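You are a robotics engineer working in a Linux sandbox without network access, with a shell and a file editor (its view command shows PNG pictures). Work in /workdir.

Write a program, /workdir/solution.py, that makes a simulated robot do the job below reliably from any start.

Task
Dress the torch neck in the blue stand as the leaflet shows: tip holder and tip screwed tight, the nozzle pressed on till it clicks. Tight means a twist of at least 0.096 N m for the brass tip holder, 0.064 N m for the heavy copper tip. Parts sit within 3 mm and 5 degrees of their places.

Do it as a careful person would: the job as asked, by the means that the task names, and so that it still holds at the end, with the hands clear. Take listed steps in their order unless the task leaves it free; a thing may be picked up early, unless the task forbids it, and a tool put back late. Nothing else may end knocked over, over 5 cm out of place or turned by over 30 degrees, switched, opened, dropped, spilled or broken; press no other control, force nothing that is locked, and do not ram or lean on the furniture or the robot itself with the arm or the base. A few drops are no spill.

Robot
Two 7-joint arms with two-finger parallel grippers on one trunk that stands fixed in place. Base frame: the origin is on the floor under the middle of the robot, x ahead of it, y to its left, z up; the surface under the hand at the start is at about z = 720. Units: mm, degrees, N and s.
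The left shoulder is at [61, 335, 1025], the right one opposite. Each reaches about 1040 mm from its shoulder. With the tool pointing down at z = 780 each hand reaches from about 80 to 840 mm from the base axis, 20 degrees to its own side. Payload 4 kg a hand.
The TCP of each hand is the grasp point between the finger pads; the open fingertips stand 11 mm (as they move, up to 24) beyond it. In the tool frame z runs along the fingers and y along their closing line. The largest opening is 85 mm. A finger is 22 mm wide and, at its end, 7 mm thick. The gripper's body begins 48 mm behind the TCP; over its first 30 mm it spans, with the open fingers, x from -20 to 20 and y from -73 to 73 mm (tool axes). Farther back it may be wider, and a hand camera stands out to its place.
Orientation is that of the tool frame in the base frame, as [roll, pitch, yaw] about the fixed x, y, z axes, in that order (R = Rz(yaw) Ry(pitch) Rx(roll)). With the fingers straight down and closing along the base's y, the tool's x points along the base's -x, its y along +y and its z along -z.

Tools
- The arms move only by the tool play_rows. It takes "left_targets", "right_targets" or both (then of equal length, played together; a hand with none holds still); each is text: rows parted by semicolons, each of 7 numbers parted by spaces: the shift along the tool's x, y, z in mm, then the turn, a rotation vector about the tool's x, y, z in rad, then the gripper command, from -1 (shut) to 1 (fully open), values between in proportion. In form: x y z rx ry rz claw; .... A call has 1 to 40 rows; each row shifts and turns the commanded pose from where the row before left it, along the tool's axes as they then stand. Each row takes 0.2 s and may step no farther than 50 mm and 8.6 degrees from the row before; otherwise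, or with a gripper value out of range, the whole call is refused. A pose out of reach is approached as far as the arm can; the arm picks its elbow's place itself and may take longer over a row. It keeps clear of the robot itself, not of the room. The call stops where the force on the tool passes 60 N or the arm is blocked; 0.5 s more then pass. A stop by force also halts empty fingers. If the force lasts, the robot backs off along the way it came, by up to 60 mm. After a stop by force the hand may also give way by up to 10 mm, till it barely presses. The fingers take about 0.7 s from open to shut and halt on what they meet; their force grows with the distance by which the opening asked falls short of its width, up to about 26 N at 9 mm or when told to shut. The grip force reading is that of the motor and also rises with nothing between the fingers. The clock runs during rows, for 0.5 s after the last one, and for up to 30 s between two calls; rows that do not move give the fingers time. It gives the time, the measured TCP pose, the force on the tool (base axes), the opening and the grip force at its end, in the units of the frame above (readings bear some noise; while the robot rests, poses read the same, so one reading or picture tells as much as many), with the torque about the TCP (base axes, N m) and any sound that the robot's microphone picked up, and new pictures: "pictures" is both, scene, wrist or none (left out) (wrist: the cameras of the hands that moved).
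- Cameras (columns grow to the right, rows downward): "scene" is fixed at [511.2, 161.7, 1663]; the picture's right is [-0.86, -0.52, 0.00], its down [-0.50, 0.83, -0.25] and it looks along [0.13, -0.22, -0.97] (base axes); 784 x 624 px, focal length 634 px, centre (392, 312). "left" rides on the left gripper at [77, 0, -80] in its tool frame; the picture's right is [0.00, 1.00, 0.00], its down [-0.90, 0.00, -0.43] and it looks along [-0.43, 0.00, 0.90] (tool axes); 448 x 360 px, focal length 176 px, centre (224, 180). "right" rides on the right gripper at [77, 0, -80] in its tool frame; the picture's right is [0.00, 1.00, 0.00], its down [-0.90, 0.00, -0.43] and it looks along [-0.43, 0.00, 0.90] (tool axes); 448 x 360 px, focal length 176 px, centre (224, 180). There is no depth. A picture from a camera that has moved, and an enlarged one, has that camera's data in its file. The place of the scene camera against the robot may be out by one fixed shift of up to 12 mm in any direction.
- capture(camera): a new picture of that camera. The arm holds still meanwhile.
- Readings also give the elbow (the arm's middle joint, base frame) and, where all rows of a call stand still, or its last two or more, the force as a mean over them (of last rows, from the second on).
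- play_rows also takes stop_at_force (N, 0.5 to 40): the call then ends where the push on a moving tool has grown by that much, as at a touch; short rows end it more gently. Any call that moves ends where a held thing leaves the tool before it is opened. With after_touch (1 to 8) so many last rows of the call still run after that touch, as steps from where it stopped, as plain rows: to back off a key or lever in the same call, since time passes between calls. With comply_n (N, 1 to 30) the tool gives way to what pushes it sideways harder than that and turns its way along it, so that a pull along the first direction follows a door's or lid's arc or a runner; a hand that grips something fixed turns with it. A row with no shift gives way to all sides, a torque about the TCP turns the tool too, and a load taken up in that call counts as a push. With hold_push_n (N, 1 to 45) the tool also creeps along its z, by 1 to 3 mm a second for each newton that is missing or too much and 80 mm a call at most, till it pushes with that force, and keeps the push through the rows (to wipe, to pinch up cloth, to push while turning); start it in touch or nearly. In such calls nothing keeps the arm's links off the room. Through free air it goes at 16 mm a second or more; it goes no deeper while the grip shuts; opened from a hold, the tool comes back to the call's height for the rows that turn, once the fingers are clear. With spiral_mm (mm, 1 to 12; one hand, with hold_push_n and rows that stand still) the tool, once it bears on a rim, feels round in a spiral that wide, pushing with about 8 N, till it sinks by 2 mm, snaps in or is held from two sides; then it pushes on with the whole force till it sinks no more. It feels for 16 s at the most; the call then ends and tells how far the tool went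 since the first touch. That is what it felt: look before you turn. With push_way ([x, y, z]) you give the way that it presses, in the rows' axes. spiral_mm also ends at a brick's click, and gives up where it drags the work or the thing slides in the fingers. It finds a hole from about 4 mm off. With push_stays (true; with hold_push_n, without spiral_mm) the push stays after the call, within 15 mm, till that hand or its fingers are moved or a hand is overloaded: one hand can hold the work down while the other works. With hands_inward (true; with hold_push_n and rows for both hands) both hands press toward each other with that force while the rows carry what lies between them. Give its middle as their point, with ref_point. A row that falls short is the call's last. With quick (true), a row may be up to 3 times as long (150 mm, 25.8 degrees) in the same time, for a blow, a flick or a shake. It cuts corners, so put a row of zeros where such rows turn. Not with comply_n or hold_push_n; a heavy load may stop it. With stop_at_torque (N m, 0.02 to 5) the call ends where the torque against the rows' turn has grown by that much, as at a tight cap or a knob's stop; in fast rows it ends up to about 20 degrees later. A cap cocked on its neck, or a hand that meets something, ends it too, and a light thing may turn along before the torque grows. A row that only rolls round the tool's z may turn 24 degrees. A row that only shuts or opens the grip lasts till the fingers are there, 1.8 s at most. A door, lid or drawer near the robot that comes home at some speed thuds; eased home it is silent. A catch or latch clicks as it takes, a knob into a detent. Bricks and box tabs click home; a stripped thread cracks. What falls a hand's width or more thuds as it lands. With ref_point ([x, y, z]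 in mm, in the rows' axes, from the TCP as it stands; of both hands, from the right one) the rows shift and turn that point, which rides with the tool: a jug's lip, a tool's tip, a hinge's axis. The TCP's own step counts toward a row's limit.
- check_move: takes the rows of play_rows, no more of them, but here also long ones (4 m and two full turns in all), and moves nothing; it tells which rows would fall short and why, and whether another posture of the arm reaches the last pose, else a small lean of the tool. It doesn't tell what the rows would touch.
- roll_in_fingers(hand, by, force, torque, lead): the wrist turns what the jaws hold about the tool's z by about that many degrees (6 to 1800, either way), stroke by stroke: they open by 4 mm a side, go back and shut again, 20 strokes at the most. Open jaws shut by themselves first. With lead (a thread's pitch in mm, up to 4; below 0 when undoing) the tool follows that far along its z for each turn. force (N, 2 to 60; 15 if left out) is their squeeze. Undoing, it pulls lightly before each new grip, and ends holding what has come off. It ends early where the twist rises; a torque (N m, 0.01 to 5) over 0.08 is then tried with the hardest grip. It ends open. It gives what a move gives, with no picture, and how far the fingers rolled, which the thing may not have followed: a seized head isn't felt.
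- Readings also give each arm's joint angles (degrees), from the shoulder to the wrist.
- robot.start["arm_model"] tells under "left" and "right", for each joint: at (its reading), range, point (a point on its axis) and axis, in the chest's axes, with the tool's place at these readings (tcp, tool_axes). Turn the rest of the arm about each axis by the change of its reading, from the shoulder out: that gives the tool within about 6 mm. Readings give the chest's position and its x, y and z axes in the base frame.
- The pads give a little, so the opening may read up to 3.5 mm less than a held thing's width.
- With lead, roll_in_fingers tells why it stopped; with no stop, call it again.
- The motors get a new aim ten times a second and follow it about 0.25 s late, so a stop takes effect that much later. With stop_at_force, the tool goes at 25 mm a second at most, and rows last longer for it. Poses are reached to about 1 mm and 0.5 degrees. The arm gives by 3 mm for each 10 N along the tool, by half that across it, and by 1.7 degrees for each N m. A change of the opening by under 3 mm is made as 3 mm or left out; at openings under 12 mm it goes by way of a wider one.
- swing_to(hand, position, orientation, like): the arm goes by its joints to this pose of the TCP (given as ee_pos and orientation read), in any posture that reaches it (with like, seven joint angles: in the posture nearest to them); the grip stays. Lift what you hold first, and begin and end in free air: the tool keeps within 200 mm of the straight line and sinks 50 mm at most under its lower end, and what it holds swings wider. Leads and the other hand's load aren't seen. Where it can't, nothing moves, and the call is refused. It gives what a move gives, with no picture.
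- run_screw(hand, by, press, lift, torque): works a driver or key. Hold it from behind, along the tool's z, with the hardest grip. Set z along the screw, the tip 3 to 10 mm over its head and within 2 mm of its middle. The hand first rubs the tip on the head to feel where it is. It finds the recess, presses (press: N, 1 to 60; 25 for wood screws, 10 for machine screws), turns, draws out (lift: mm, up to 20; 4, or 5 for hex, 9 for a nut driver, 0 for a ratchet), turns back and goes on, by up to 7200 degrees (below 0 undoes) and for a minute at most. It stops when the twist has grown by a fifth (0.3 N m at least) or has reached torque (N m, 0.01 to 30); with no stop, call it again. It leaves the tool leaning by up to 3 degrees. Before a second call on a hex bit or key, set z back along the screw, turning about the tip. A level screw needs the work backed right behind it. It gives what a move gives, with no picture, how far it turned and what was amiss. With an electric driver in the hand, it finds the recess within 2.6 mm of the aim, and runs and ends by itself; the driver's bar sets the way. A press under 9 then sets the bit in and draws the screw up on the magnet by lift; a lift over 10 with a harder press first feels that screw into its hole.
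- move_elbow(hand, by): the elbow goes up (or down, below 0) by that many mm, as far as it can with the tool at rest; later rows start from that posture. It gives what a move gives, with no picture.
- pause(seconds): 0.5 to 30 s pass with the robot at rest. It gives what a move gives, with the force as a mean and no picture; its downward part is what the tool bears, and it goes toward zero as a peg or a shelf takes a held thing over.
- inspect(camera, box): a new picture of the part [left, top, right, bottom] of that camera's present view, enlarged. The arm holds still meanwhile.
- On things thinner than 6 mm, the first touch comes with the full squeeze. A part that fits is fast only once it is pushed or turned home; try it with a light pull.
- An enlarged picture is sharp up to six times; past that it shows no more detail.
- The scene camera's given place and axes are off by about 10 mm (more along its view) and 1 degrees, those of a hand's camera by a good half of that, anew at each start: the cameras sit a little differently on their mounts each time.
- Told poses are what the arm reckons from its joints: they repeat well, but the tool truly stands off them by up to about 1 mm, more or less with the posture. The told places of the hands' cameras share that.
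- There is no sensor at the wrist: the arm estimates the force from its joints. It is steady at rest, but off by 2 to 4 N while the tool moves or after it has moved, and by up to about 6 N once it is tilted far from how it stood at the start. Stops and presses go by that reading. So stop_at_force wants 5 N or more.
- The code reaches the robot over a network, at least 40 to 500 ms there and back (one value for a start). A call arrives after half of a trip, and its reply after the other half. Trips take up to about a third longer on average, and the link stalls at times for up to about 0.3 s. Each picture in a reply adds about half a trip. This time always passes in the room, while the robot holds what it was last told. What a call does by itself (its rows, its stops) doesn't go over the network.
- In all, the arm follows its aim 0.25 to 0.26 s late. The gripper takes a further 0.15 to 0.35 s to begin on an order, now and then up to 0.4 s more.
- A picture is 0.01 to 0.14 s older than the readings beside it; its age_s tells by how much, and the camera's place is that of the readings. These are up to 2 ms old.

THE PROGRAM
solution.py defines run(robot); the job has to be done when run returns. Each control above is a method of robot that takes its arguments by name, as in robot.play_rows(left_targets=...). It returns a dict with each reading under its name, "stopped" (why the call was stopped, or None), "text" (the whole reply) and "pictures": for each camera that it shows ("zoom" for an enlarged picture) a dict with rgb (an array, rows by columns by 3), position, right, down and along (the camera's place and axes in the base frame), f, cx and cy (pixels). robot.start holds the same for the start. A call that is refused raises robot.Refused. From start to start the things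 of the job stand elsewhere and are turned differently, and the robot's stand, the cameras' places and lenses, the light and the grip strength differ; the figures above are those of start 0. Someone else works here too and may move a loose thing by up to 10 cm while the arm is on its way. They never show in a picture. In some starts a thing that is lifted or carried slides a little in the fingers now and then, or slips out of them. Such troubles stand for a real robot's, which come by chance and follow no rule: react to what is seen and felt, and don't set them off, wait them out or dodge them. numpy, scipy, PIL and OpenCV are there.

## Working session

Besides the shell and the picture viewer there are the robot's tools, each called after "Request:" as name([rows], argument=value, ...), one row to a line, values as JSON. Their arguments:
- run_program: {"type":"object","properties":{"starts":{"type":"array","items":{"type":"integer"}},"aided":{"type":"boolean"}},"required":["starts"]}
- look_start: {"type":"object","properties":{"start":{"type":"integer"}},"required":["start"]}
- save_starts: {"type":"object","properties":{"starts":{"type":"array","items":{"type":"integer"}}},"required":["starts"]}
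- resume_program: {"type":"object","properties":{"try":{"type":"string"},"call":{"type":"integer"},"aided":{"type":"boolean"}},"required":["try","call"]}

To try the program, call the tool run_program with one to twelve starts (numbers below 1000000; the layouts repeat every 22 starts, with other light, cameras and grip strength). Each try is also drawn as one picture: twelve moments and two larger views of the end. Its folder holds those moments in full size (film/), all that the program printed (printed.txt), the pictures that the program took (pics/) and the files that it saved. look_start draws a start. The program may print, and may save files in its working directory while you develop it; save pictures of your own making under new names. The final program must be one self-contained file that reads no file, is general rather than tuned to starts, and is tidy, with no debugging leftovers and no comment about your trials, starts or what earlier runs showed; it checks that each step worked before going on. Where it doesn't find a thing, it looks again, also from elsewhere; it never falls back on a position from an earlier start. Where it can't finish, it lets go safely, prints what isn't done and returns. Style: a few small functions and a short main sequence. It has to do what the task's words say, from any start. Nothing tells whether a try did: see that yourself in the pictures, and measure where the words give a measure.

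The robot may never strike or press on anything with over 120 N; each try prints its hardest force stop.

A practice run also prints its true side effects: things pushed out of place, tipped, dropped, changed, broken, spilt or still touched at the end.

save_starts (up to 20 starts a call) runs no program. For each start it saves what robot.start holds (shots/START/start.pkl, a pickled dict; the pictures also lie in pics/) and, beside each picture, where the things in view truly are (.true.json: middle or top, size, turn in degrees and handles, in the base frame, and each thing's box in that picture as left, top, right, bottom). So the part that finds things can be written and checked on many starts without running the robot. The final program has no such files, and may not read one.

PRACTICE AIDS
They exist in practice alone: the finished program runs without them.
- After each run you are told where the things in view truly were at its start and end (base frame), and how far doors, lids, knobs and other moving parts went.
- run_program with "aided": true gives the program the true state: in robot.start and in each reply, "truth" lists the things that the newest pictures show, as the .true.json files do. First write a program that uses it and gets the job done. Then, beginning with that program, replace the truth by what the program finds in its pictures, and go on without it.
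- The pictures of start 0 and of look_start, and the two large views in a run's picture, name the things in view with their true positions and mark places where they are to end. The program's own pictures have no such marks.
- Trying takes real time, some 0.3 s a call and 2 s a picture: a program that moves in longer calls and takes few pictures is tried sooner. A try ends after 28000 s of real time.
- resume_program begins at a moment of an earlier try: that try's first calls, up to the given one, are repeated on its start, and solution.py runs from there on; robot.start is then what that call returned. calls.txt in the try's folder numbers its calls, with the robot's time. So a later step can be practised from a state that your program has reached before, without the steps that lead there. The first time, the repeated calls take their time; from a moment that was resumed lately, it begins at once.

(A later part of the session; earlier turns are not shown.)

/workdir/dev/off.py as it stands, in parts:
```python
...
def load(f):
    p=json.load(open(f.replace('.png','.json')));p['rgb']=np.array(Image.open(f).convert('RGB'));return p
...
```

View /workdir/runs/037_start42/film.png

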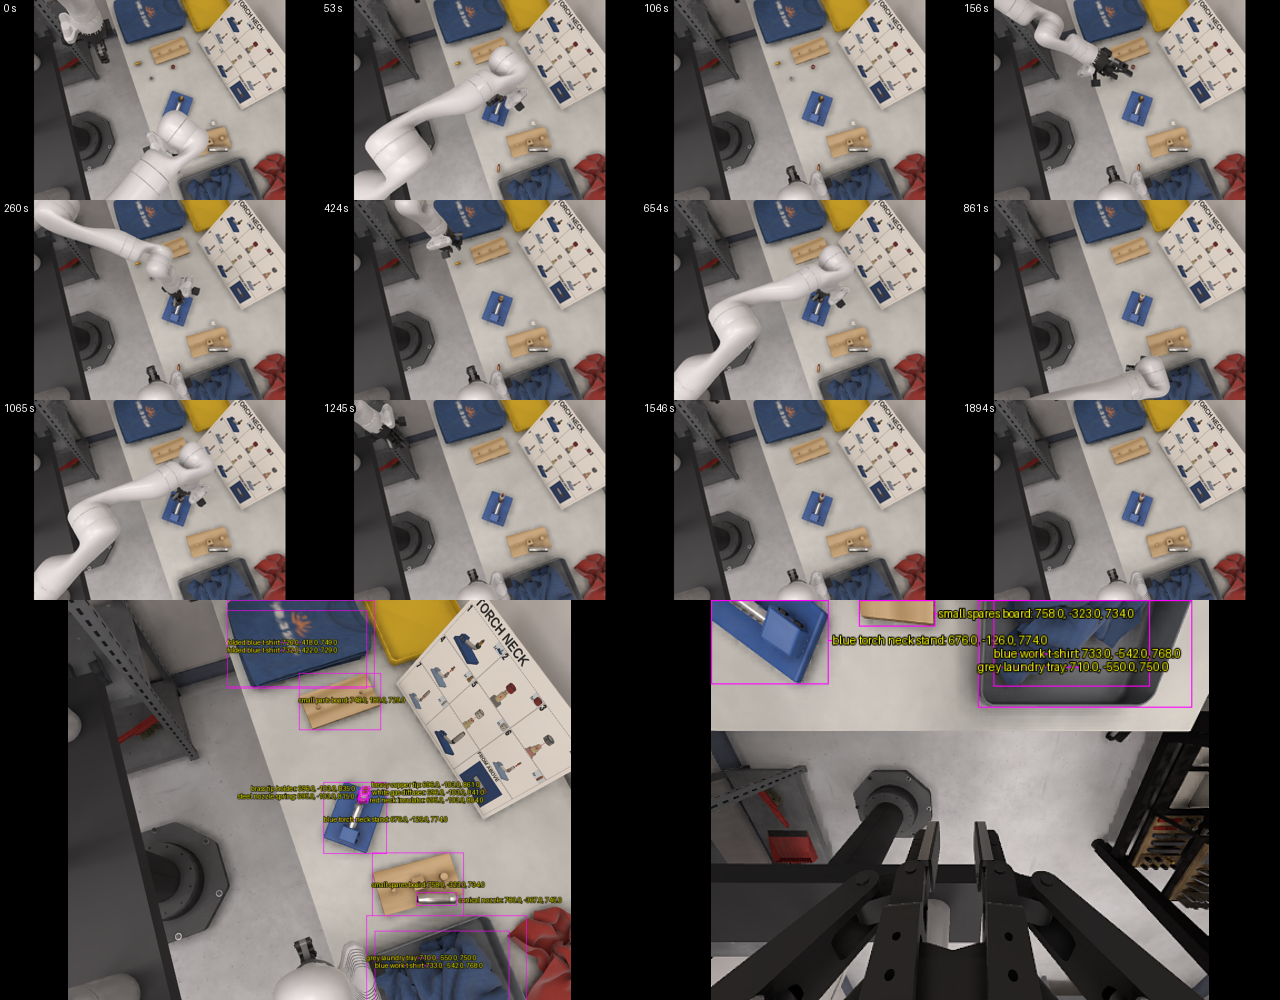

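```bash
cd /workdir/runs/037_start42; ls pics | wc -l; ls pics | tail -4; f=$(ls pics/*.json | tail -1); cat $f | head -c 700; echo; python3 - <<'EOF'
import glob,json,numpy as np
last=None
for f in sorted(glob.glob('pics/*.json'),key=lambda f:int(f.split('/')[1].split('_')[0])):
    d=json.load(open(f));p=np.round(d['position']);
    n=int(f.split('/')[1].split('_')[0])
    if last is None or np.abs(p-last).max()>3:
        if n>=0: print(f[5:-5],p.tolist(),np.round(d['along'],2).tolist(),round(d['f']))
    last=p
EOF
```

```text
690
996_zoom.json
996_zoom.png
998_zoom.json
998_zoom.png
{"position": [407.6, 241.9, 1022.6], "right": [-0.0564, -0.9985, 0.0027], "down": [-0.9817, 0.056, 0.1824], "along": [-0.1823, 0.0077, -0.9832], "f": 448.6, "cx": 342.2, "cy": 353.5, "age_s": 0.081}
000_left [373.0, 92.0, 1147.0] [0.43, -0.0, -0.9] 176
000_scene [514.0, -321.0, 1700.0] [0.1, 0.26, -0.96] 649
000_right [496.0, -282.0, 1054.0] [0.43, 0.0, -0.9] 176
009_zoom [640.0, 200.0, 1100.0] [-0.18, 0.0, -0.98] 702
026_zoom [640.0, -200.0, 1099.0] [-0.18, -0.0, -0.98] 702
041_zoom [744.0, -93.0, 1005.0] [-0.33, -0.12, -0.94] 880
044_zoom [670.0, -120.0, 1005.0] [-0.33, -0.12, -0.94] 760
048_zoom [652.0, -52.0, 1039.0] [-0.33, -0.12, -0.94] 904
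051_zoom [736.0, -96.0, 1094.0] [-0.33, -0.12, -0.94] 1053
056_zoom [608.0, -148.0, 1002.0] [-0.07, 0.43, -0.9] 783
060_zoom [698.0, -190.0, 1002.0] [-0.07, 0.43, -0.9] 890
066_zoom [647.0, -46.0, 1003.0] [0.22, -0.38, -0.9] 893
073_zoom [572.0, -193.0, 1006.0] [0.41, 0.6, -0.69] 986
077_zoom [627.0, -135.0, 1029.0] [0.24, 0.08, -0.97] 981
082_zoom [728.0, -180.0, 1032.0] [-0.24, 0.32, -0.92] 1010
087_zoom [677.0, -36.0, 1032.0] [0.01, -0.4, -0.92] 1008
095_zoom [710.0, -130.0, 1018.0] [-0.14, 0.11, -0.98] 899
098_zoom [647.0, -85.0, 1017.0] [-0.14, 0.11, -0.98] 838
102_zoom [684.0, -26.0, 1034.0] [-0.14, 0.11, -0.98] 903
105_zoom [687.0, -114.0, 1100.0] [-0.14, 0.11, -0.98] 1053
109_zoom [588.0, -51.0, 1008.0] [0.44, 0.21, -0.87] 873
112_zoom [605.0, -149.0, 1008.0] [0.44, 0.21, -0.87] 930
117_zoom [695.0, -24.0, 1009.0] [-0.06, -0.49, -0.87] 931
124_zoom [534.0, -49.0, 1000.0] [0.81, -0.05, -0.58] 1019
127_zoom [608.0, -58.0, 1027.0] [0.34, -0.24, -0.91] 1019
133_zoom [630.0, -166.0, 1038.0] [0.25, 0.29, -0.92] 1029
138_zoom [720.0, -43.0, 1037.0] [-0.2, -0.33, -0.92] 1028
141_zoom [770.0, 124.0, 1018.0] [-0.17, 0.07, -0.98] 1053
147_zoom [686.0, 167.0, 1018.0] [-0.17, 0.06, -0.98] 1053
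152_zoom [619.0, 101.0, 1018.0] [-0.17, 0.07, -0.98] 1053
157_zoom [662.0, 17.0, 1018.0] [-0.17, 0.06, -0.98] 1053
163_zoom [755.0, 32.0, 1018.0] [-0.17, 0.06, -0.98] 1053
170_zoom [717.0, 139.0, 1026.0] [-0.03, 0.1, -0.99] 1053
174_zoom [740.0, 51.0, 917.0] [-0.02, 0.1, -1.0] 1053
183_zoom [741.0, 42.0, 848.0] [-0.02, 0.1, -1.0] 921
190_zoom [673.0, -177.0, 1033.0] [-0.07, 0.06, -1.0] 1053
193_zoom [753.0, -61.0, 1034.0] [-0.07, 0.06, -1.0] 1053
208_zoom [682.0, -180.0, 1020.0] [-0.15, 0.1, -0.98] 1019
211_zoom [762.0, -65.0, 1020.0] [-0.15, 0.1, -0.98] 1016
216_zoom [646.0, 100.0, 1018.0] [-0.16, 0.08, -0.98] 1053
221_zoom [562.0, 143.0, 1017.0] [-0.16, 0.09, -0.98] 1053
226_zoom [496.0, 76.0, 1018.0] [-0.16, 0.09, -0.98] 1053
231_zoom [539.0, -7.0, 1018.0] [-0.16, 0.08, -0.98] 1053
237_zoom [632.0, 8.0, 1018.0] [-0.16, 0.09, -0.98] 1053
245_zoom [637.0, 6.0, 974.0] [-0.35, 0.61, -0.71] 1053
249_zoom [658.0, -29.0, 865.0] [-0.35, 0.61, -0.71] 1053
260_zoom [654.0, -22.0, 797.0] [-0.35, 0.61, -0.71] 917
267_zoom [581.0, -22.0, 981.0] [0.71, -0.06, -0.7] 990
271_zoom [555.0, -147.0, 982.0] [0.71, -0.06, -0.71] 1036
287_zoom [683.0, -180.0, 1019.0] [-0.15, 0.1, -0.98] 1017
290_zoom [762.0, -64.0, 1020.0] [-0.15, 0.1, -0.98] 1014
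294_zoom [605.0, 201.0, 1018.0] [-0.17, 0.06, -0.98] 1053
300_zoom [522.0, 243.0, 1017.0] [-0.17, 0.06, -0.98] 1053
305_zoom [456.0, 177.0, 1017.0] [-0.17, 0.06, -0.98] 1053
310_zoom [497.0, 93.0, 1018.0] [-0.17, 0.06, -0.98] 1053
315_zoom [590.0, 107.0, 1018.0] [-0.17, 0.06, -0.98] 1053
323_zoom [485.0, 166.0, 977.0] [0.69, -0.02, -0.72] 1053
327_zoom [441.0, 168.0, 868.0] [0.69, -0.02, -0.72] 995
338_zoom [450.0, 167.0, 799.0] [0.69, -0.02, -0.72] 686
348_zoom [538.0, -80.0, 981.0] [0.65, -0.46, -0.61] 1036
351_zoom [617.0, 36.0, 980.0] [0.65, -0.46, -0.61] 1034
371_zoom [783.0, -144.0, 1044.0] [-0.41, -0.15, -0.9] 824
374_zoom [735.0, -14.0, 1044.0] [-0.41, -0.15, -0.9] 825
467_zoom [752.0, -156.0, 1045.0] [-0.17, -0.06, -0.98] 819
470_zoom [704.0, -25.0, 1045.0] [-0.17, -0.06, -0.98] 820
474_zoom [850.0, -213.0, 1017.0] [-0.18, -0.02, -0.98] 1053
479_zoom [766.0, -171.0, 1017.0] [-0.18, -0.02, -0.98] 1053
484_zoom [699.0, -236.0, 1017.0] [-0.18, -0.02, -0.98] 1053
489_zoom [742.0, -322.0, 1017.0] [-0.18, -0.02, -0.98] 1053
494_zoom [835.0, -306.0, 1017.0] [-0.18, -0.02, -0.98] 1053
502_zoom [767.0, -268.0, 998.0] [0.23, 0.46, -0.86] 1053
506_zoom [777.0, -335.0, 892.0] [0.23, 0.46, -0.86] 1053
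515_zoom [782.0, -333.0, 823.0] [0.23, 0.46, -0.86] 888
526_zoom [569.0, -223.0, 944.0] [0.84, 0.3, -0.45] 764
530_zoom [521.0, -91.0, 943.0] [0.84, 0.3, -0.45] 765
548_zoom [751.0, -156.0, 1040.0] [-0.17, -0.06, -0.98] 854
551_zoom [704.0, -25.0, 1040.0] [-0.17, -0.06, -0.98] 855
556_zoom [625.0, -348.0, 1016.0] [-0.18, 0.02, -0.98] 1053
561_zoom [542.0, -305.0, 1016.0] [-0.18, 0.02, -0.98] 1053
566_zoom [475.0, -372.0, 1017.0] [-0.18, 0.02, -0.98] 1053
571_zoom [517.0, -456.0, 1018.0] [-0.18, 0.02, -0.98] 1053
576_zoom [610.0, -441.0, 1017.0] [-0.18, 0.02, -0.98] 1053
583_zoom [581.0, -392.0, 1004.0] [0.2, 0.38, -0.9] 1053
588_zoom [548.0, -454.0, 895.0] [0.2, 0.38, -0.9] 922
593_zoom [548.0, -454.0, 826.0] [0.2, 0.38, -0.9] 615
604_zoom [569.0, -223.0, 962.0] [0.85, 0.31, -0.43] 791
607_zoom [521.0, -92.0, 962.0] [0.85, 0.31, -0.43] 790
626_zoom [776.0, -145.0, 1057.0] [-0.4, -0.15, -0.9] 630
629_zoom [729.0, -17.0, 1057.0] [-0.4, -0.15, -0.9] 631
740_zoom [751.0, -157.0, 1075.0] [-0.17, -0.06, -0.98] 672
743_zoom [703.0, -25.0, 1075.0] [-0.17, -0.06, -0.98] 672
747_zoom [630.0, -448.0, 1022.0] [-0.17, 0.05, -0.98] 798
753_zoom [546.0, -405.0, 1021.0] [-0.17, 0.05, -0.98] 749
758_zoom [479.0, -472.0, 1022.0] [-0.17, 0.05, -0.98] 730
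763_zoom [522.0, -555.0, 1022.0] [-0.17, 0.05, -0.98] 762
768_zoom [615.0, -541.0, 1022.0] [-0.17, 0.05, -0.98] 803
773_zoom [574.0, -526.0, 1022.0] [-0.16, 0.08, -0.98] 793
778_zoom [490.0, -484.0, 1022.0] [-0.16, 0.08, -0.98] 747
783_zoom [424.0, -550.0, 1022.0] [-0.16, 0.08, -0.98] 732
788_zoom [466.0, -633.0, 1022.0] [-0.16, 0.08, -0.98] 770
793_zoom [559.0, -618.0, 1022.0] [-0.16, 0.08, -0.98] 807
800_zoom [515.0, 349.0, 1022.0] [-0.18, 0.01, -0.98] 780
805_zoom [431.0, 391.0, 1022.0] [-0.18, 0.01, -0.98] 739
810_zoom [365.0, 326.0, 1022.0] [-0.18, 0.01, -0.98] 713
816_zoom [407.0, 242.0, 1022.0] [-0.18, 0.01, -0.98] 737
821_zoom [500.0, 256.0, 1022.0] [-0.18, 0.01, -0.98] 779
826_zoom [514.0, 454.0, 1023.0] [-0.18, -0.04, -0.98] 789
834_zoom [630.0, -448.0, 1021.0] [-0.18, 0.05, -0.98] 797
839_zoom [546.0, -405.0, 1022.0] [-0.18, 0.05, -0.98] 750
844_zoom [480.0, -471.0, 1022.0] [-0.18, 0.05, -0.98] 727
850_zoom [522.0, -555.0, 1022.0] [-0.18, 0.05, -0.98] 758
855_zoom [615.0, -540.0, 1021.0] [-0.18, 0.05, -0.98] 802
860_zoom [574.0, -526.0, 1021.0] [-0.16, 0.08, -0.98] 792
865_zoom [490.0, -484.0, 1021.0] [-0.16, 0.08, -0.98] 746
870_zoom [423.0, -549.0, 1022.0] [-0.16, 0.08, -0.98] 730
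875_zoom [466.0, -633.0, 1022.0] [-0.16, 0.08, -0.98] 769
880_zoom [559.0, -618.0, 1022.0] [-0.16, 0.08, -0.98] 807
887_zoom [515.0, 349.0, 1023.0] [-0.18, 0.01, -0.98] 783
892_zoom [431.0, 391.0, 1023.0] [-0.18, 0.01, -0.98] 743
897_zoom [365.0, 326.0, 1022.0] [-0.18, 0.01, -0.98] 714
902_zoom [408.0, 241.0, 1022.0] [-0.18, 0.01, -0.98] 736
907_zoom [500.0, 256.0, 1022.0] [-0.18, 0.01, -0.98] 779
913_zoom [514.0, 454.0, 1022.0] [-0.18, -0.04, -0.98] 786
918_zoom [438.0, 488.0, 1022.0] [-0.18, -0.04, -0.98] 752
928_zoom [630.0, -447.0, 1021.0] [-0.17, 0.05, -0.98] 797
933_zoom [546.0, -405.0, 1022.0] [-0.17, 0.05, -0.98] 752
938_zoom [480.0, -471.0, 1022.0] [-0.17, 0.05, -0.98] 729
943_zoom [522.0, -555.0, 1022.0] [-0.17, 0.05, -0.98] 762
948_zoom [615.0, -541.0, 1021.0] [-0.17, 0.05, -0.98] 802
953_zoom [573.0, -526.0, 1022.0] [-0.16, 0.08, -0.98] 793
959_zoom [490.0, -484.0, 1022.0] [-0.16, 0.08, -0.98] 746
964_zoom [423.0, -550.0, 1022.0] [-0.16, 0.08, -0.98] 733
969_zoom [466.0, -634.0, 1022.0] [-0.16, 0.08, -0.98] 770
974_zoom [558.0, -619.0, 1022.0] [-0.16, 0.08, -0.98] 808
981_zoom [514.0, 349.0, 1022.0] [-0.18, 0.01, -0.98] 781
986_zoom [431.0, 391.0, 1022.0] [-0.18, 0.01, -0.98] 742
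991_zoom [365.0, 326.0, 1022.0] [-0.18, 0.01, -0.98] 714
996_zoom [408.0, 242.0, 1023.0] [-0.18, 0.01, -0.98] 738
1001_zoom [500.0, 257.0, 1023.0] [-0.18, 0.01, -0.98] 779
1006_zoom [515.0, 453.0, 1022.0] [-0.18, -0.04, -0.98] 786
1011_zoom [437.0, 490.0, 1022.0] [-0.18, -0.03, -0.98] 750
1021_zoom [630.0, -448.0, 1022.0] [-0.18, 0.05, -0.98] 797
1026_zoom [547.0, -405.0, 1022.0] [-0.18, 0.05, -0.98] 751
1031_zoom [480.0, -472.0, 1022.0] [-0.18, 0.05, -0.98] 728
1036_zoom [522.0, -555.0, 1022.0] [-0.17, 0.05, -0.98] 761
1041_zoom [616.0, -540.0, 1022.0] [-0.17, 0.05, -0.98] 804
1046_zoom [574.0, -527.0, 1022.0] [-0.16, 0.08, -0.98] 793
1051_zoom [490.0, -484.0, 1022.0] [-0.16, 0.08, -0.98] 746
1056_zoom [423.0, -550.0, 1022.0] [-0.16, 0.08, -0.98] 732
1061_zoom [466.0, -634.0, 1022.0] [-0.16, 0.08, -0.98] 770
1066_zoom [559.0, -619.0, 1022.0] [-0.16, 0.08, -0.98] 808
1073_zoom [516.0, 349.0, 1022.0] [-0.19, 0.01, -0.98] 781
1078_zoom [431.0, 392.0, 1023.0] [-0.18, 0.01, -0.98] 743
1083_zoom [365.0, 326.0, 1022.0] [-0.18, 0.01, -0.98] 714
1088_zoom [408.0, 242.0, 1022.0] [-0.18, 0.01, -0.98] 736
1093_zoom [500.0, 256.0, 1023.0] [-0.18, 0.01, -0.98] 781
1099_zoom [515.0, 453.0, 1023.0] [-0.18, -0.03, -0.98] 786
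1104_zoom [436.0, 490.0, 1022.0] [-0.18, -0.03, -0.98] 750
1114_zoom [630.0, -448.0, 1022.0] [-0.17, 0.05, -0.98] 798
1119_zoom [547.0, -405.0, 1022.0] [-0.17, 0.05, -0.98] 751
1124_zoom [480.0, -471.0, 1022.0] [-0.17, 0.05, -0.98] 728
1129_zoom [522.0, -555.0, 1022.0] [-0.17, 0.05, -0.98] 760
1134_zoom [615.0, -540.0, 1022.0] [-0.17, 0.05, -0.98] 802
1139_zoom [574.0, -526.0, 1022.0] [-0.16, 0.08, -0.98] 794
1144_zoom [490.0, -483.0, 1022.0] [-0.16, 0.08, -0.98] 747
1149_zoom [424.0, -550.0, 1022.0] [-0.16, 0.08, -0.98] 731
1154_zoom [466.0, -634.0, 1022.0] [-0.16, 0.08, -0.98] 769
1160_zoom [559.0, -618.0, 1022.0] [-0.16, 0.08, -0.98] 807
1167_zoom [515.0, 349.0, 1023.0] [-0.18, 0.01, -0.98] 783
1172_zoom [431.0, 392.0, 1023.0] [-0.18, 0.01, -0.98] 743
1177_zoom [364.0, 326.0, 1023.0] [-0.18, 0.01, -0.98] 716
1182_zoom [407.0, 242.0, 1022.0] [-0.18, 0.01, -0.98] 740
1187_zoom [500.0, 256.0, 1022.0] [-0.18, 0.01, -0.98] 779
1192_zoom [515.0, 454.0, 1022.0] [-0.18, -0.04, -0.98] 786
1197_zoom [437.0, 490.0, 1022.0] [-0.18, -0.04, -0.98] 751
1207_zoom [630.0, -448.0, 1022.0] [-0.17, 0.06, -0.98] 798
1212_zoom [546.0, -405.0, 1021.0] [-0.18, 0.05, -0.98] 748
1218_zoom [480.0, -472.0, 1021.0] [-0.18, 0.05, -0.98] 726
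1223_zoom [522.0, -556.0, 1022.0] [-0.18, 0.05, -0.98] 760
1228_zoom [615.0, -541.0, 1022.0] [-0.18, 0.05, -0.98] 803
1233_zoom [574.0, -527.0, 1022.0] [-0.16, 0.08, -0.98] 793
1238_zoom [490.0, -483.0, 1022.0] [-0.16, 0.08, -0.98] 746
1243_zoom [424.0, -550.0, 1022.0] [-0.16, 0.08, -0.98] 731
1248_zoom [466.0, -634.0, 1022.0] [-0.16, 0.08, -0.98] 770
1253_zoom [559.0, -618.0, 1022.0] [-0.16, 0.08, -0.98] 807
1260_zoom [515.0, 349.0, 1022.0] [-0.18, 0.01, -0.98] 780
1265_zoom [431.0, 392.0, 1023.0] [-0.18, 0.01, -0.98] 742
1270_zoom [364.0, 326.0, 1023.0] [-0.18, 0.01, -0.98] 716
1275_zoom [407.0, 242.0, 1022.0] [-0.18, 0.01, -0.98] 738
1280_zoom [500.0, 256.0, 1023.0] [-0.18, 0.01, -0.98] 781
1285_zoom [515.0, 453.0, 1023.0] [-0.18, -0.04, -0.98] 786
1290_zoom [436.0, 490.0, 1022.0] [-0.18, -0.03, -0.98] 749
```

```bash
cd /workdir; ls dev; cat dev/g_find.py
```

```text
a_base.py
b.sh
b_arm.py
c_fit.py
d_parts.py
dbg.py
dbg2.py
dry.sh
e_obst.py
f_plan.py
final.sh
final1.py
g_find.py
h_do.py
last.sh
lint.py
mk.sh
mock.py
mont.py
mounts0.pkl
mounts1.pkl
mounts10.pkl
mounts11.pkl
mounts2.pkl
mounts3.pkl
mounts4.pkl
mounts5.pkl
mounts6.pkl
mounts7.pkl
mounts8.pkl
mounts9.pkl
off.py
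old25
old26
old29
old30
old31
ov.py
poses.pkl
sol032.py
sol035.py
t1.py
t2.py
t3.py
t4.py
t5.py
t6.py
x0.py
x1.py
x2.py


# ---------------------------------------------------------------- finding things

LOOKOUTS = (640, 200, 15), (700, 60, 25), (640, 400, 15), (720, 250, 30)        # x, y to the arm's side, lean
# Ways to hold the hand over a point: its lean, tilt aside and roll, then where the point lies in the tool frame.
SIDES = [(0, 0, 0, 0, 0, 95), (0, 0, 0, 80, 0, 95), (0, 0, 0, 70, 70, 150), (0, 0, 0, 0, 0, 200),
         (0, 0, 90, 70, -70, 110), (0, 0, 90, 0, 0, 95), (0, 0, -90, 0, 0, 95), (35, 0, 90, 40, 0, 130),
         (35, 0, 0, 0, 0, 110), (15, 25, 0, 0, 0, 100), (15, -25, 0, 0, 0, 100)]


class Job:
    """The robot and what it knows of the work."""

    def __init__(self, robot):
        self.arms = left, right = Arm(robot, "left"), Arm(robot, "right")
        left.other, right.other = right, left
        self.mishaps = Trouble, robot.Refused
        self.neck = None                # the pose of the neck's collar
        self.fitted = STUD              # the shape of the neck with the parts that are fast
        self.loose = None               # the part that is on the neck, but not fast yet
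        self.sits = None                # that part's pose
        self.height = 0.0               # and its height on the neck
        self.seen = {}                  # where each part was seen last, off the neck
        self.panoramas, self.stale = [], True

    @property
    def stack(self):
        return piled(self.fitted, self.loose.shape, self.height) if self.loose else self.fitted

    def stacks(self):
        """What the neck may look like: the loose part may have sunk or come off."""
        heights = {self.height, self.loose.perch, self.loose.seat} if self.loose else ()
        return [self.fitted] + [piled(self.fitted, self.loose.shape, height) for height in heights]

    def is_home(self):
        """Whether the loose part sits as low as it should in the end."""
        return self.height - self.loose.seat < max(2.5, (self.loose.perch - self.loose.seat) / 3)

    def nearer(self, point):
        return self.arms[int(point[1] < 0)]

    def on_neck(self, height):
        return self.neck[:3, 3] + Z * height

    def rise(self, part):
        """How far over its perch a part is clear of the neck."""
        return self.fitted.high + 20 - part.perch


def surveys(job):
    """Panoramas from both hands: those at hand, then new ones from one lookout after another."""
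    if not job.stale:
        yield map(View, job.panoramas)
    for x, y, lean in LOOKOUTS:
        pictures = []
        for arm in job.arms:
            T = frame(0, -Z, X) @ spin(Y, lean)
            arm.swing(shifted(T, np.array([x, y * arm.side, 1100]) - apply(T, CAMERA[:3, 3])))
            pictures.append(arm.panorama())
        job.panoramas, job.stale = pictures, False
        yield map(View, pictures)


def share(view, colour, places, radius):
    """How much of the picture around each place has a colour."""
    if (colour, radius) not in view.maps:
        view.maps[colour, radius] = cv2.blur(view.shows(colour), (int(2 * radius * view.scale(places[0])),) * 2)
    pixels = view.project(places)
    return sample(view.maps[colour, radius], pixels[None])[0] * ((pixels > 10) & (pixels < view.size - 10)).all(1)


def calibration_views(arm, point):
    """Pictures of a point from many sides."""
    base, views = pose(arm.leaning([point], Z * 85, 5)[0][:3, :3], point), []
    for lean, aside, roll, *local in SIDES:
        T = arm.cleared(along(base @ spin(Y, lean) @ spin(X, aside) @ spin(Z, roll), -np.array(local)))
        if arm.solve(T) is not None:
            arm.swing(T)
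            views.append(arm.look(point, 42))
    return views


def locate_neck(job, arm, place, enough):
    """The neck's pose near a place, or None. The first time, this also shows the arm's errors."""
    views, calibrating = calibration_views(arm, place), not arm.errors.any()
    if len(views) < 3:
        return None
    T = pose(np.eye(3), place - job.stack.middle)
    for search in (20, 2):
        T, quality = fit(views, job.stack, T, search, tilt=(0.001,) * 3, calibrating=calibrating)
    note("calibrated", arm.name, T[:3, 3], quality, arm.errors[:3], np.degrees(arm.errors[3:]), len(views))  #D
    if quality < (enough if calibrating else 0.4) or abs(T[2, 3] - COLLAR) > 22:
        arm.errors = arm.errors * (not calibrating)
        return None
    if calibrating:
        arm.collar = T[2, 3]
    return pose(np.eye(3), T[:3, 3])


def find_neck(job):
    """Looks for the neck over the stand's blue plate, and measures it with both cameras."""
    for count, views in enumerate(surveys(job)):
        found = [item for view in views for item in candidates(
            view, job.stack, ANY, [np.eye(4)], COLLAR + job.stack.middle[2],
            lambda places: share(view, BLUE, places * [1, 1, 0] + Z * (TABLE + 10), 30) > 0.35)]
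        for _, place in sorted(found, key=lambda item: -item[0])[:2]:
            note("neck candidate", place)  #D
            for arm in job.arms[::-1]:
                job.neck = locate_neck(job, arm, place, 0.7 - 0.08 * count)
                if job.neck is None:
                    break
            else:
                return
    raise Lost("the neck was not found")


def likely_places(job, view, part):
    """A test for places that show the part's colour, and not the neck."""
    neck = view.project(np.array([job.on_neck(h) for h in np.linspace(-10, job.stack.high, 8)]))

    def likely(places):
        clear = np.linalg.norm(view.project(places)[:, None] - neck, axis=2).min(1) > 20 * view.scale(job.on_neck(0))
        return clear & (share(view, part.colour, places, 10) > 0.08)
    return likely


def identify(job, near, wide, part, place):
    """The part's pose near the place, and how well the pictures show it there; 0 if they show one like it."""
    places = block((-14, 14), (-14, 14), (-8, 18), 1.3) + place
    fits = {}
    for kind in PARTS:
        if kind.poses is part.poses and kind.colour == part.colour:
            guesses = [T for _, T in matches(wide, kind.shape, kind.colour, kind.poses, places)[:8]]
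            fits[kind.name] = *best_fit(near, kind.shape, guesses), kind
    T, quality, kind = best_of(fits.values())
    note("identify", part.name, place, apply(T, kind.shape.middle), T[:3, 2], {k: round(v[1], 2) for k, v in fits.items()})  #D
    if quality > 0.6:
        job.seen[kind.name] = apply(T, kind.shape.middle)
    return T, quality * (kind is part)


def examine(job, part, place):
    """Looks at a place from five sides; gives the part's likeliest pose there, its quality and the wider views."""
    arm, middle = job.nearer(place), np.array([min(place[0], 810) - 30, place[1], 1015])
    poses = arm.leaning([middle + 80 * heading(72 * k + 27) for k in range(5)], CAMERA[:3, 3])
    arm.swing(poses[0])
    near, wide = [], []
    for T in poses:
        arm.move(arm.cleared(T))
        near.append(arm.look(place, part.shape.high / 2 + 25))
        wide.append(arm.look(place, 110))
    keep("examine", part.name, near + wide, place)  #D
    return *identify(job, near, wide, part, place), wide


def find_part(job, part):
    """The part's pose and views of it; first where it was seen last, then all over the table."""
    if part.name in job.seen:
        T, quality, views = examine(job, part, job.seen.pop(part.name))
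        if quality > part.plain - 0.1:
            return T, views
        job.stale = True
    tried, best = list(job.seen.values()), (None, 0, None)

    def promise(item):
        score, place = item
        visits = sum(np.hypot(*(place - other)[:2]) < 25 for other in tried)
        return score - 0.12 * (not 510 < place[0] < 850) - 0.25 * visits

    for count, views in enumerate(surveys(job)):
        places = [item for view in views for item in candidates(
            view, part.shape, part.colour, part.poses, TABLE + 10, likely_places(job, view, part))]
        note("candidates", part.name, [(round(float(s), 2), *p[:2].round().tolist()) for s, p in sorted(places, key=promise)[::-1][:5]])  #D
        for _ in places[:4]:
            item = max(places, key=promise)
            if best[1] < part.plain and promise(item) > 0.36 - 0.05 * count:
                tried.append(item[1])
                best = best_of([best, examine(job, part, item[1])])
        if best[1] > part.plain - 0.08 - 0.02 * count:
            return best[0], best[2]
    raise Lost(f"the {part.name} was not found")


def free_spot(job, arm):
    """The middle of the largest bare patch of the table within the arm's easy reach."""
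    view = next(view for view in next(surveys(job)) if view.arm is arm)
    grid = np.stack(np.meshgrid(np.arange(500, 820, 2.0), np.arange(-100, 400, 2.0) * arm.side, TABLE), -1)[:, :, 0]
    edges = cv2.blur(np.float32(np.linalg.norm(np.dstack(view.slopes), axis=2) > 5 * view.grain), (5, 5))
    bare = sample(cv2.blur(view.shows(GREY), (5, 5)) - 2 * edges, view.project(grid)) > 0.5
    room = cv2.distanceTransform(np.pad(np.uint8(bare), 1), cv2.DIST_L2, 5)[1:-1, 1:-1]
    room *= np.linalg.norm((grid - arm.pivots[1])[..., :2], axis=2) < 660
    return grid[np.unravel_index(room.argmax(), room.shape)]
```

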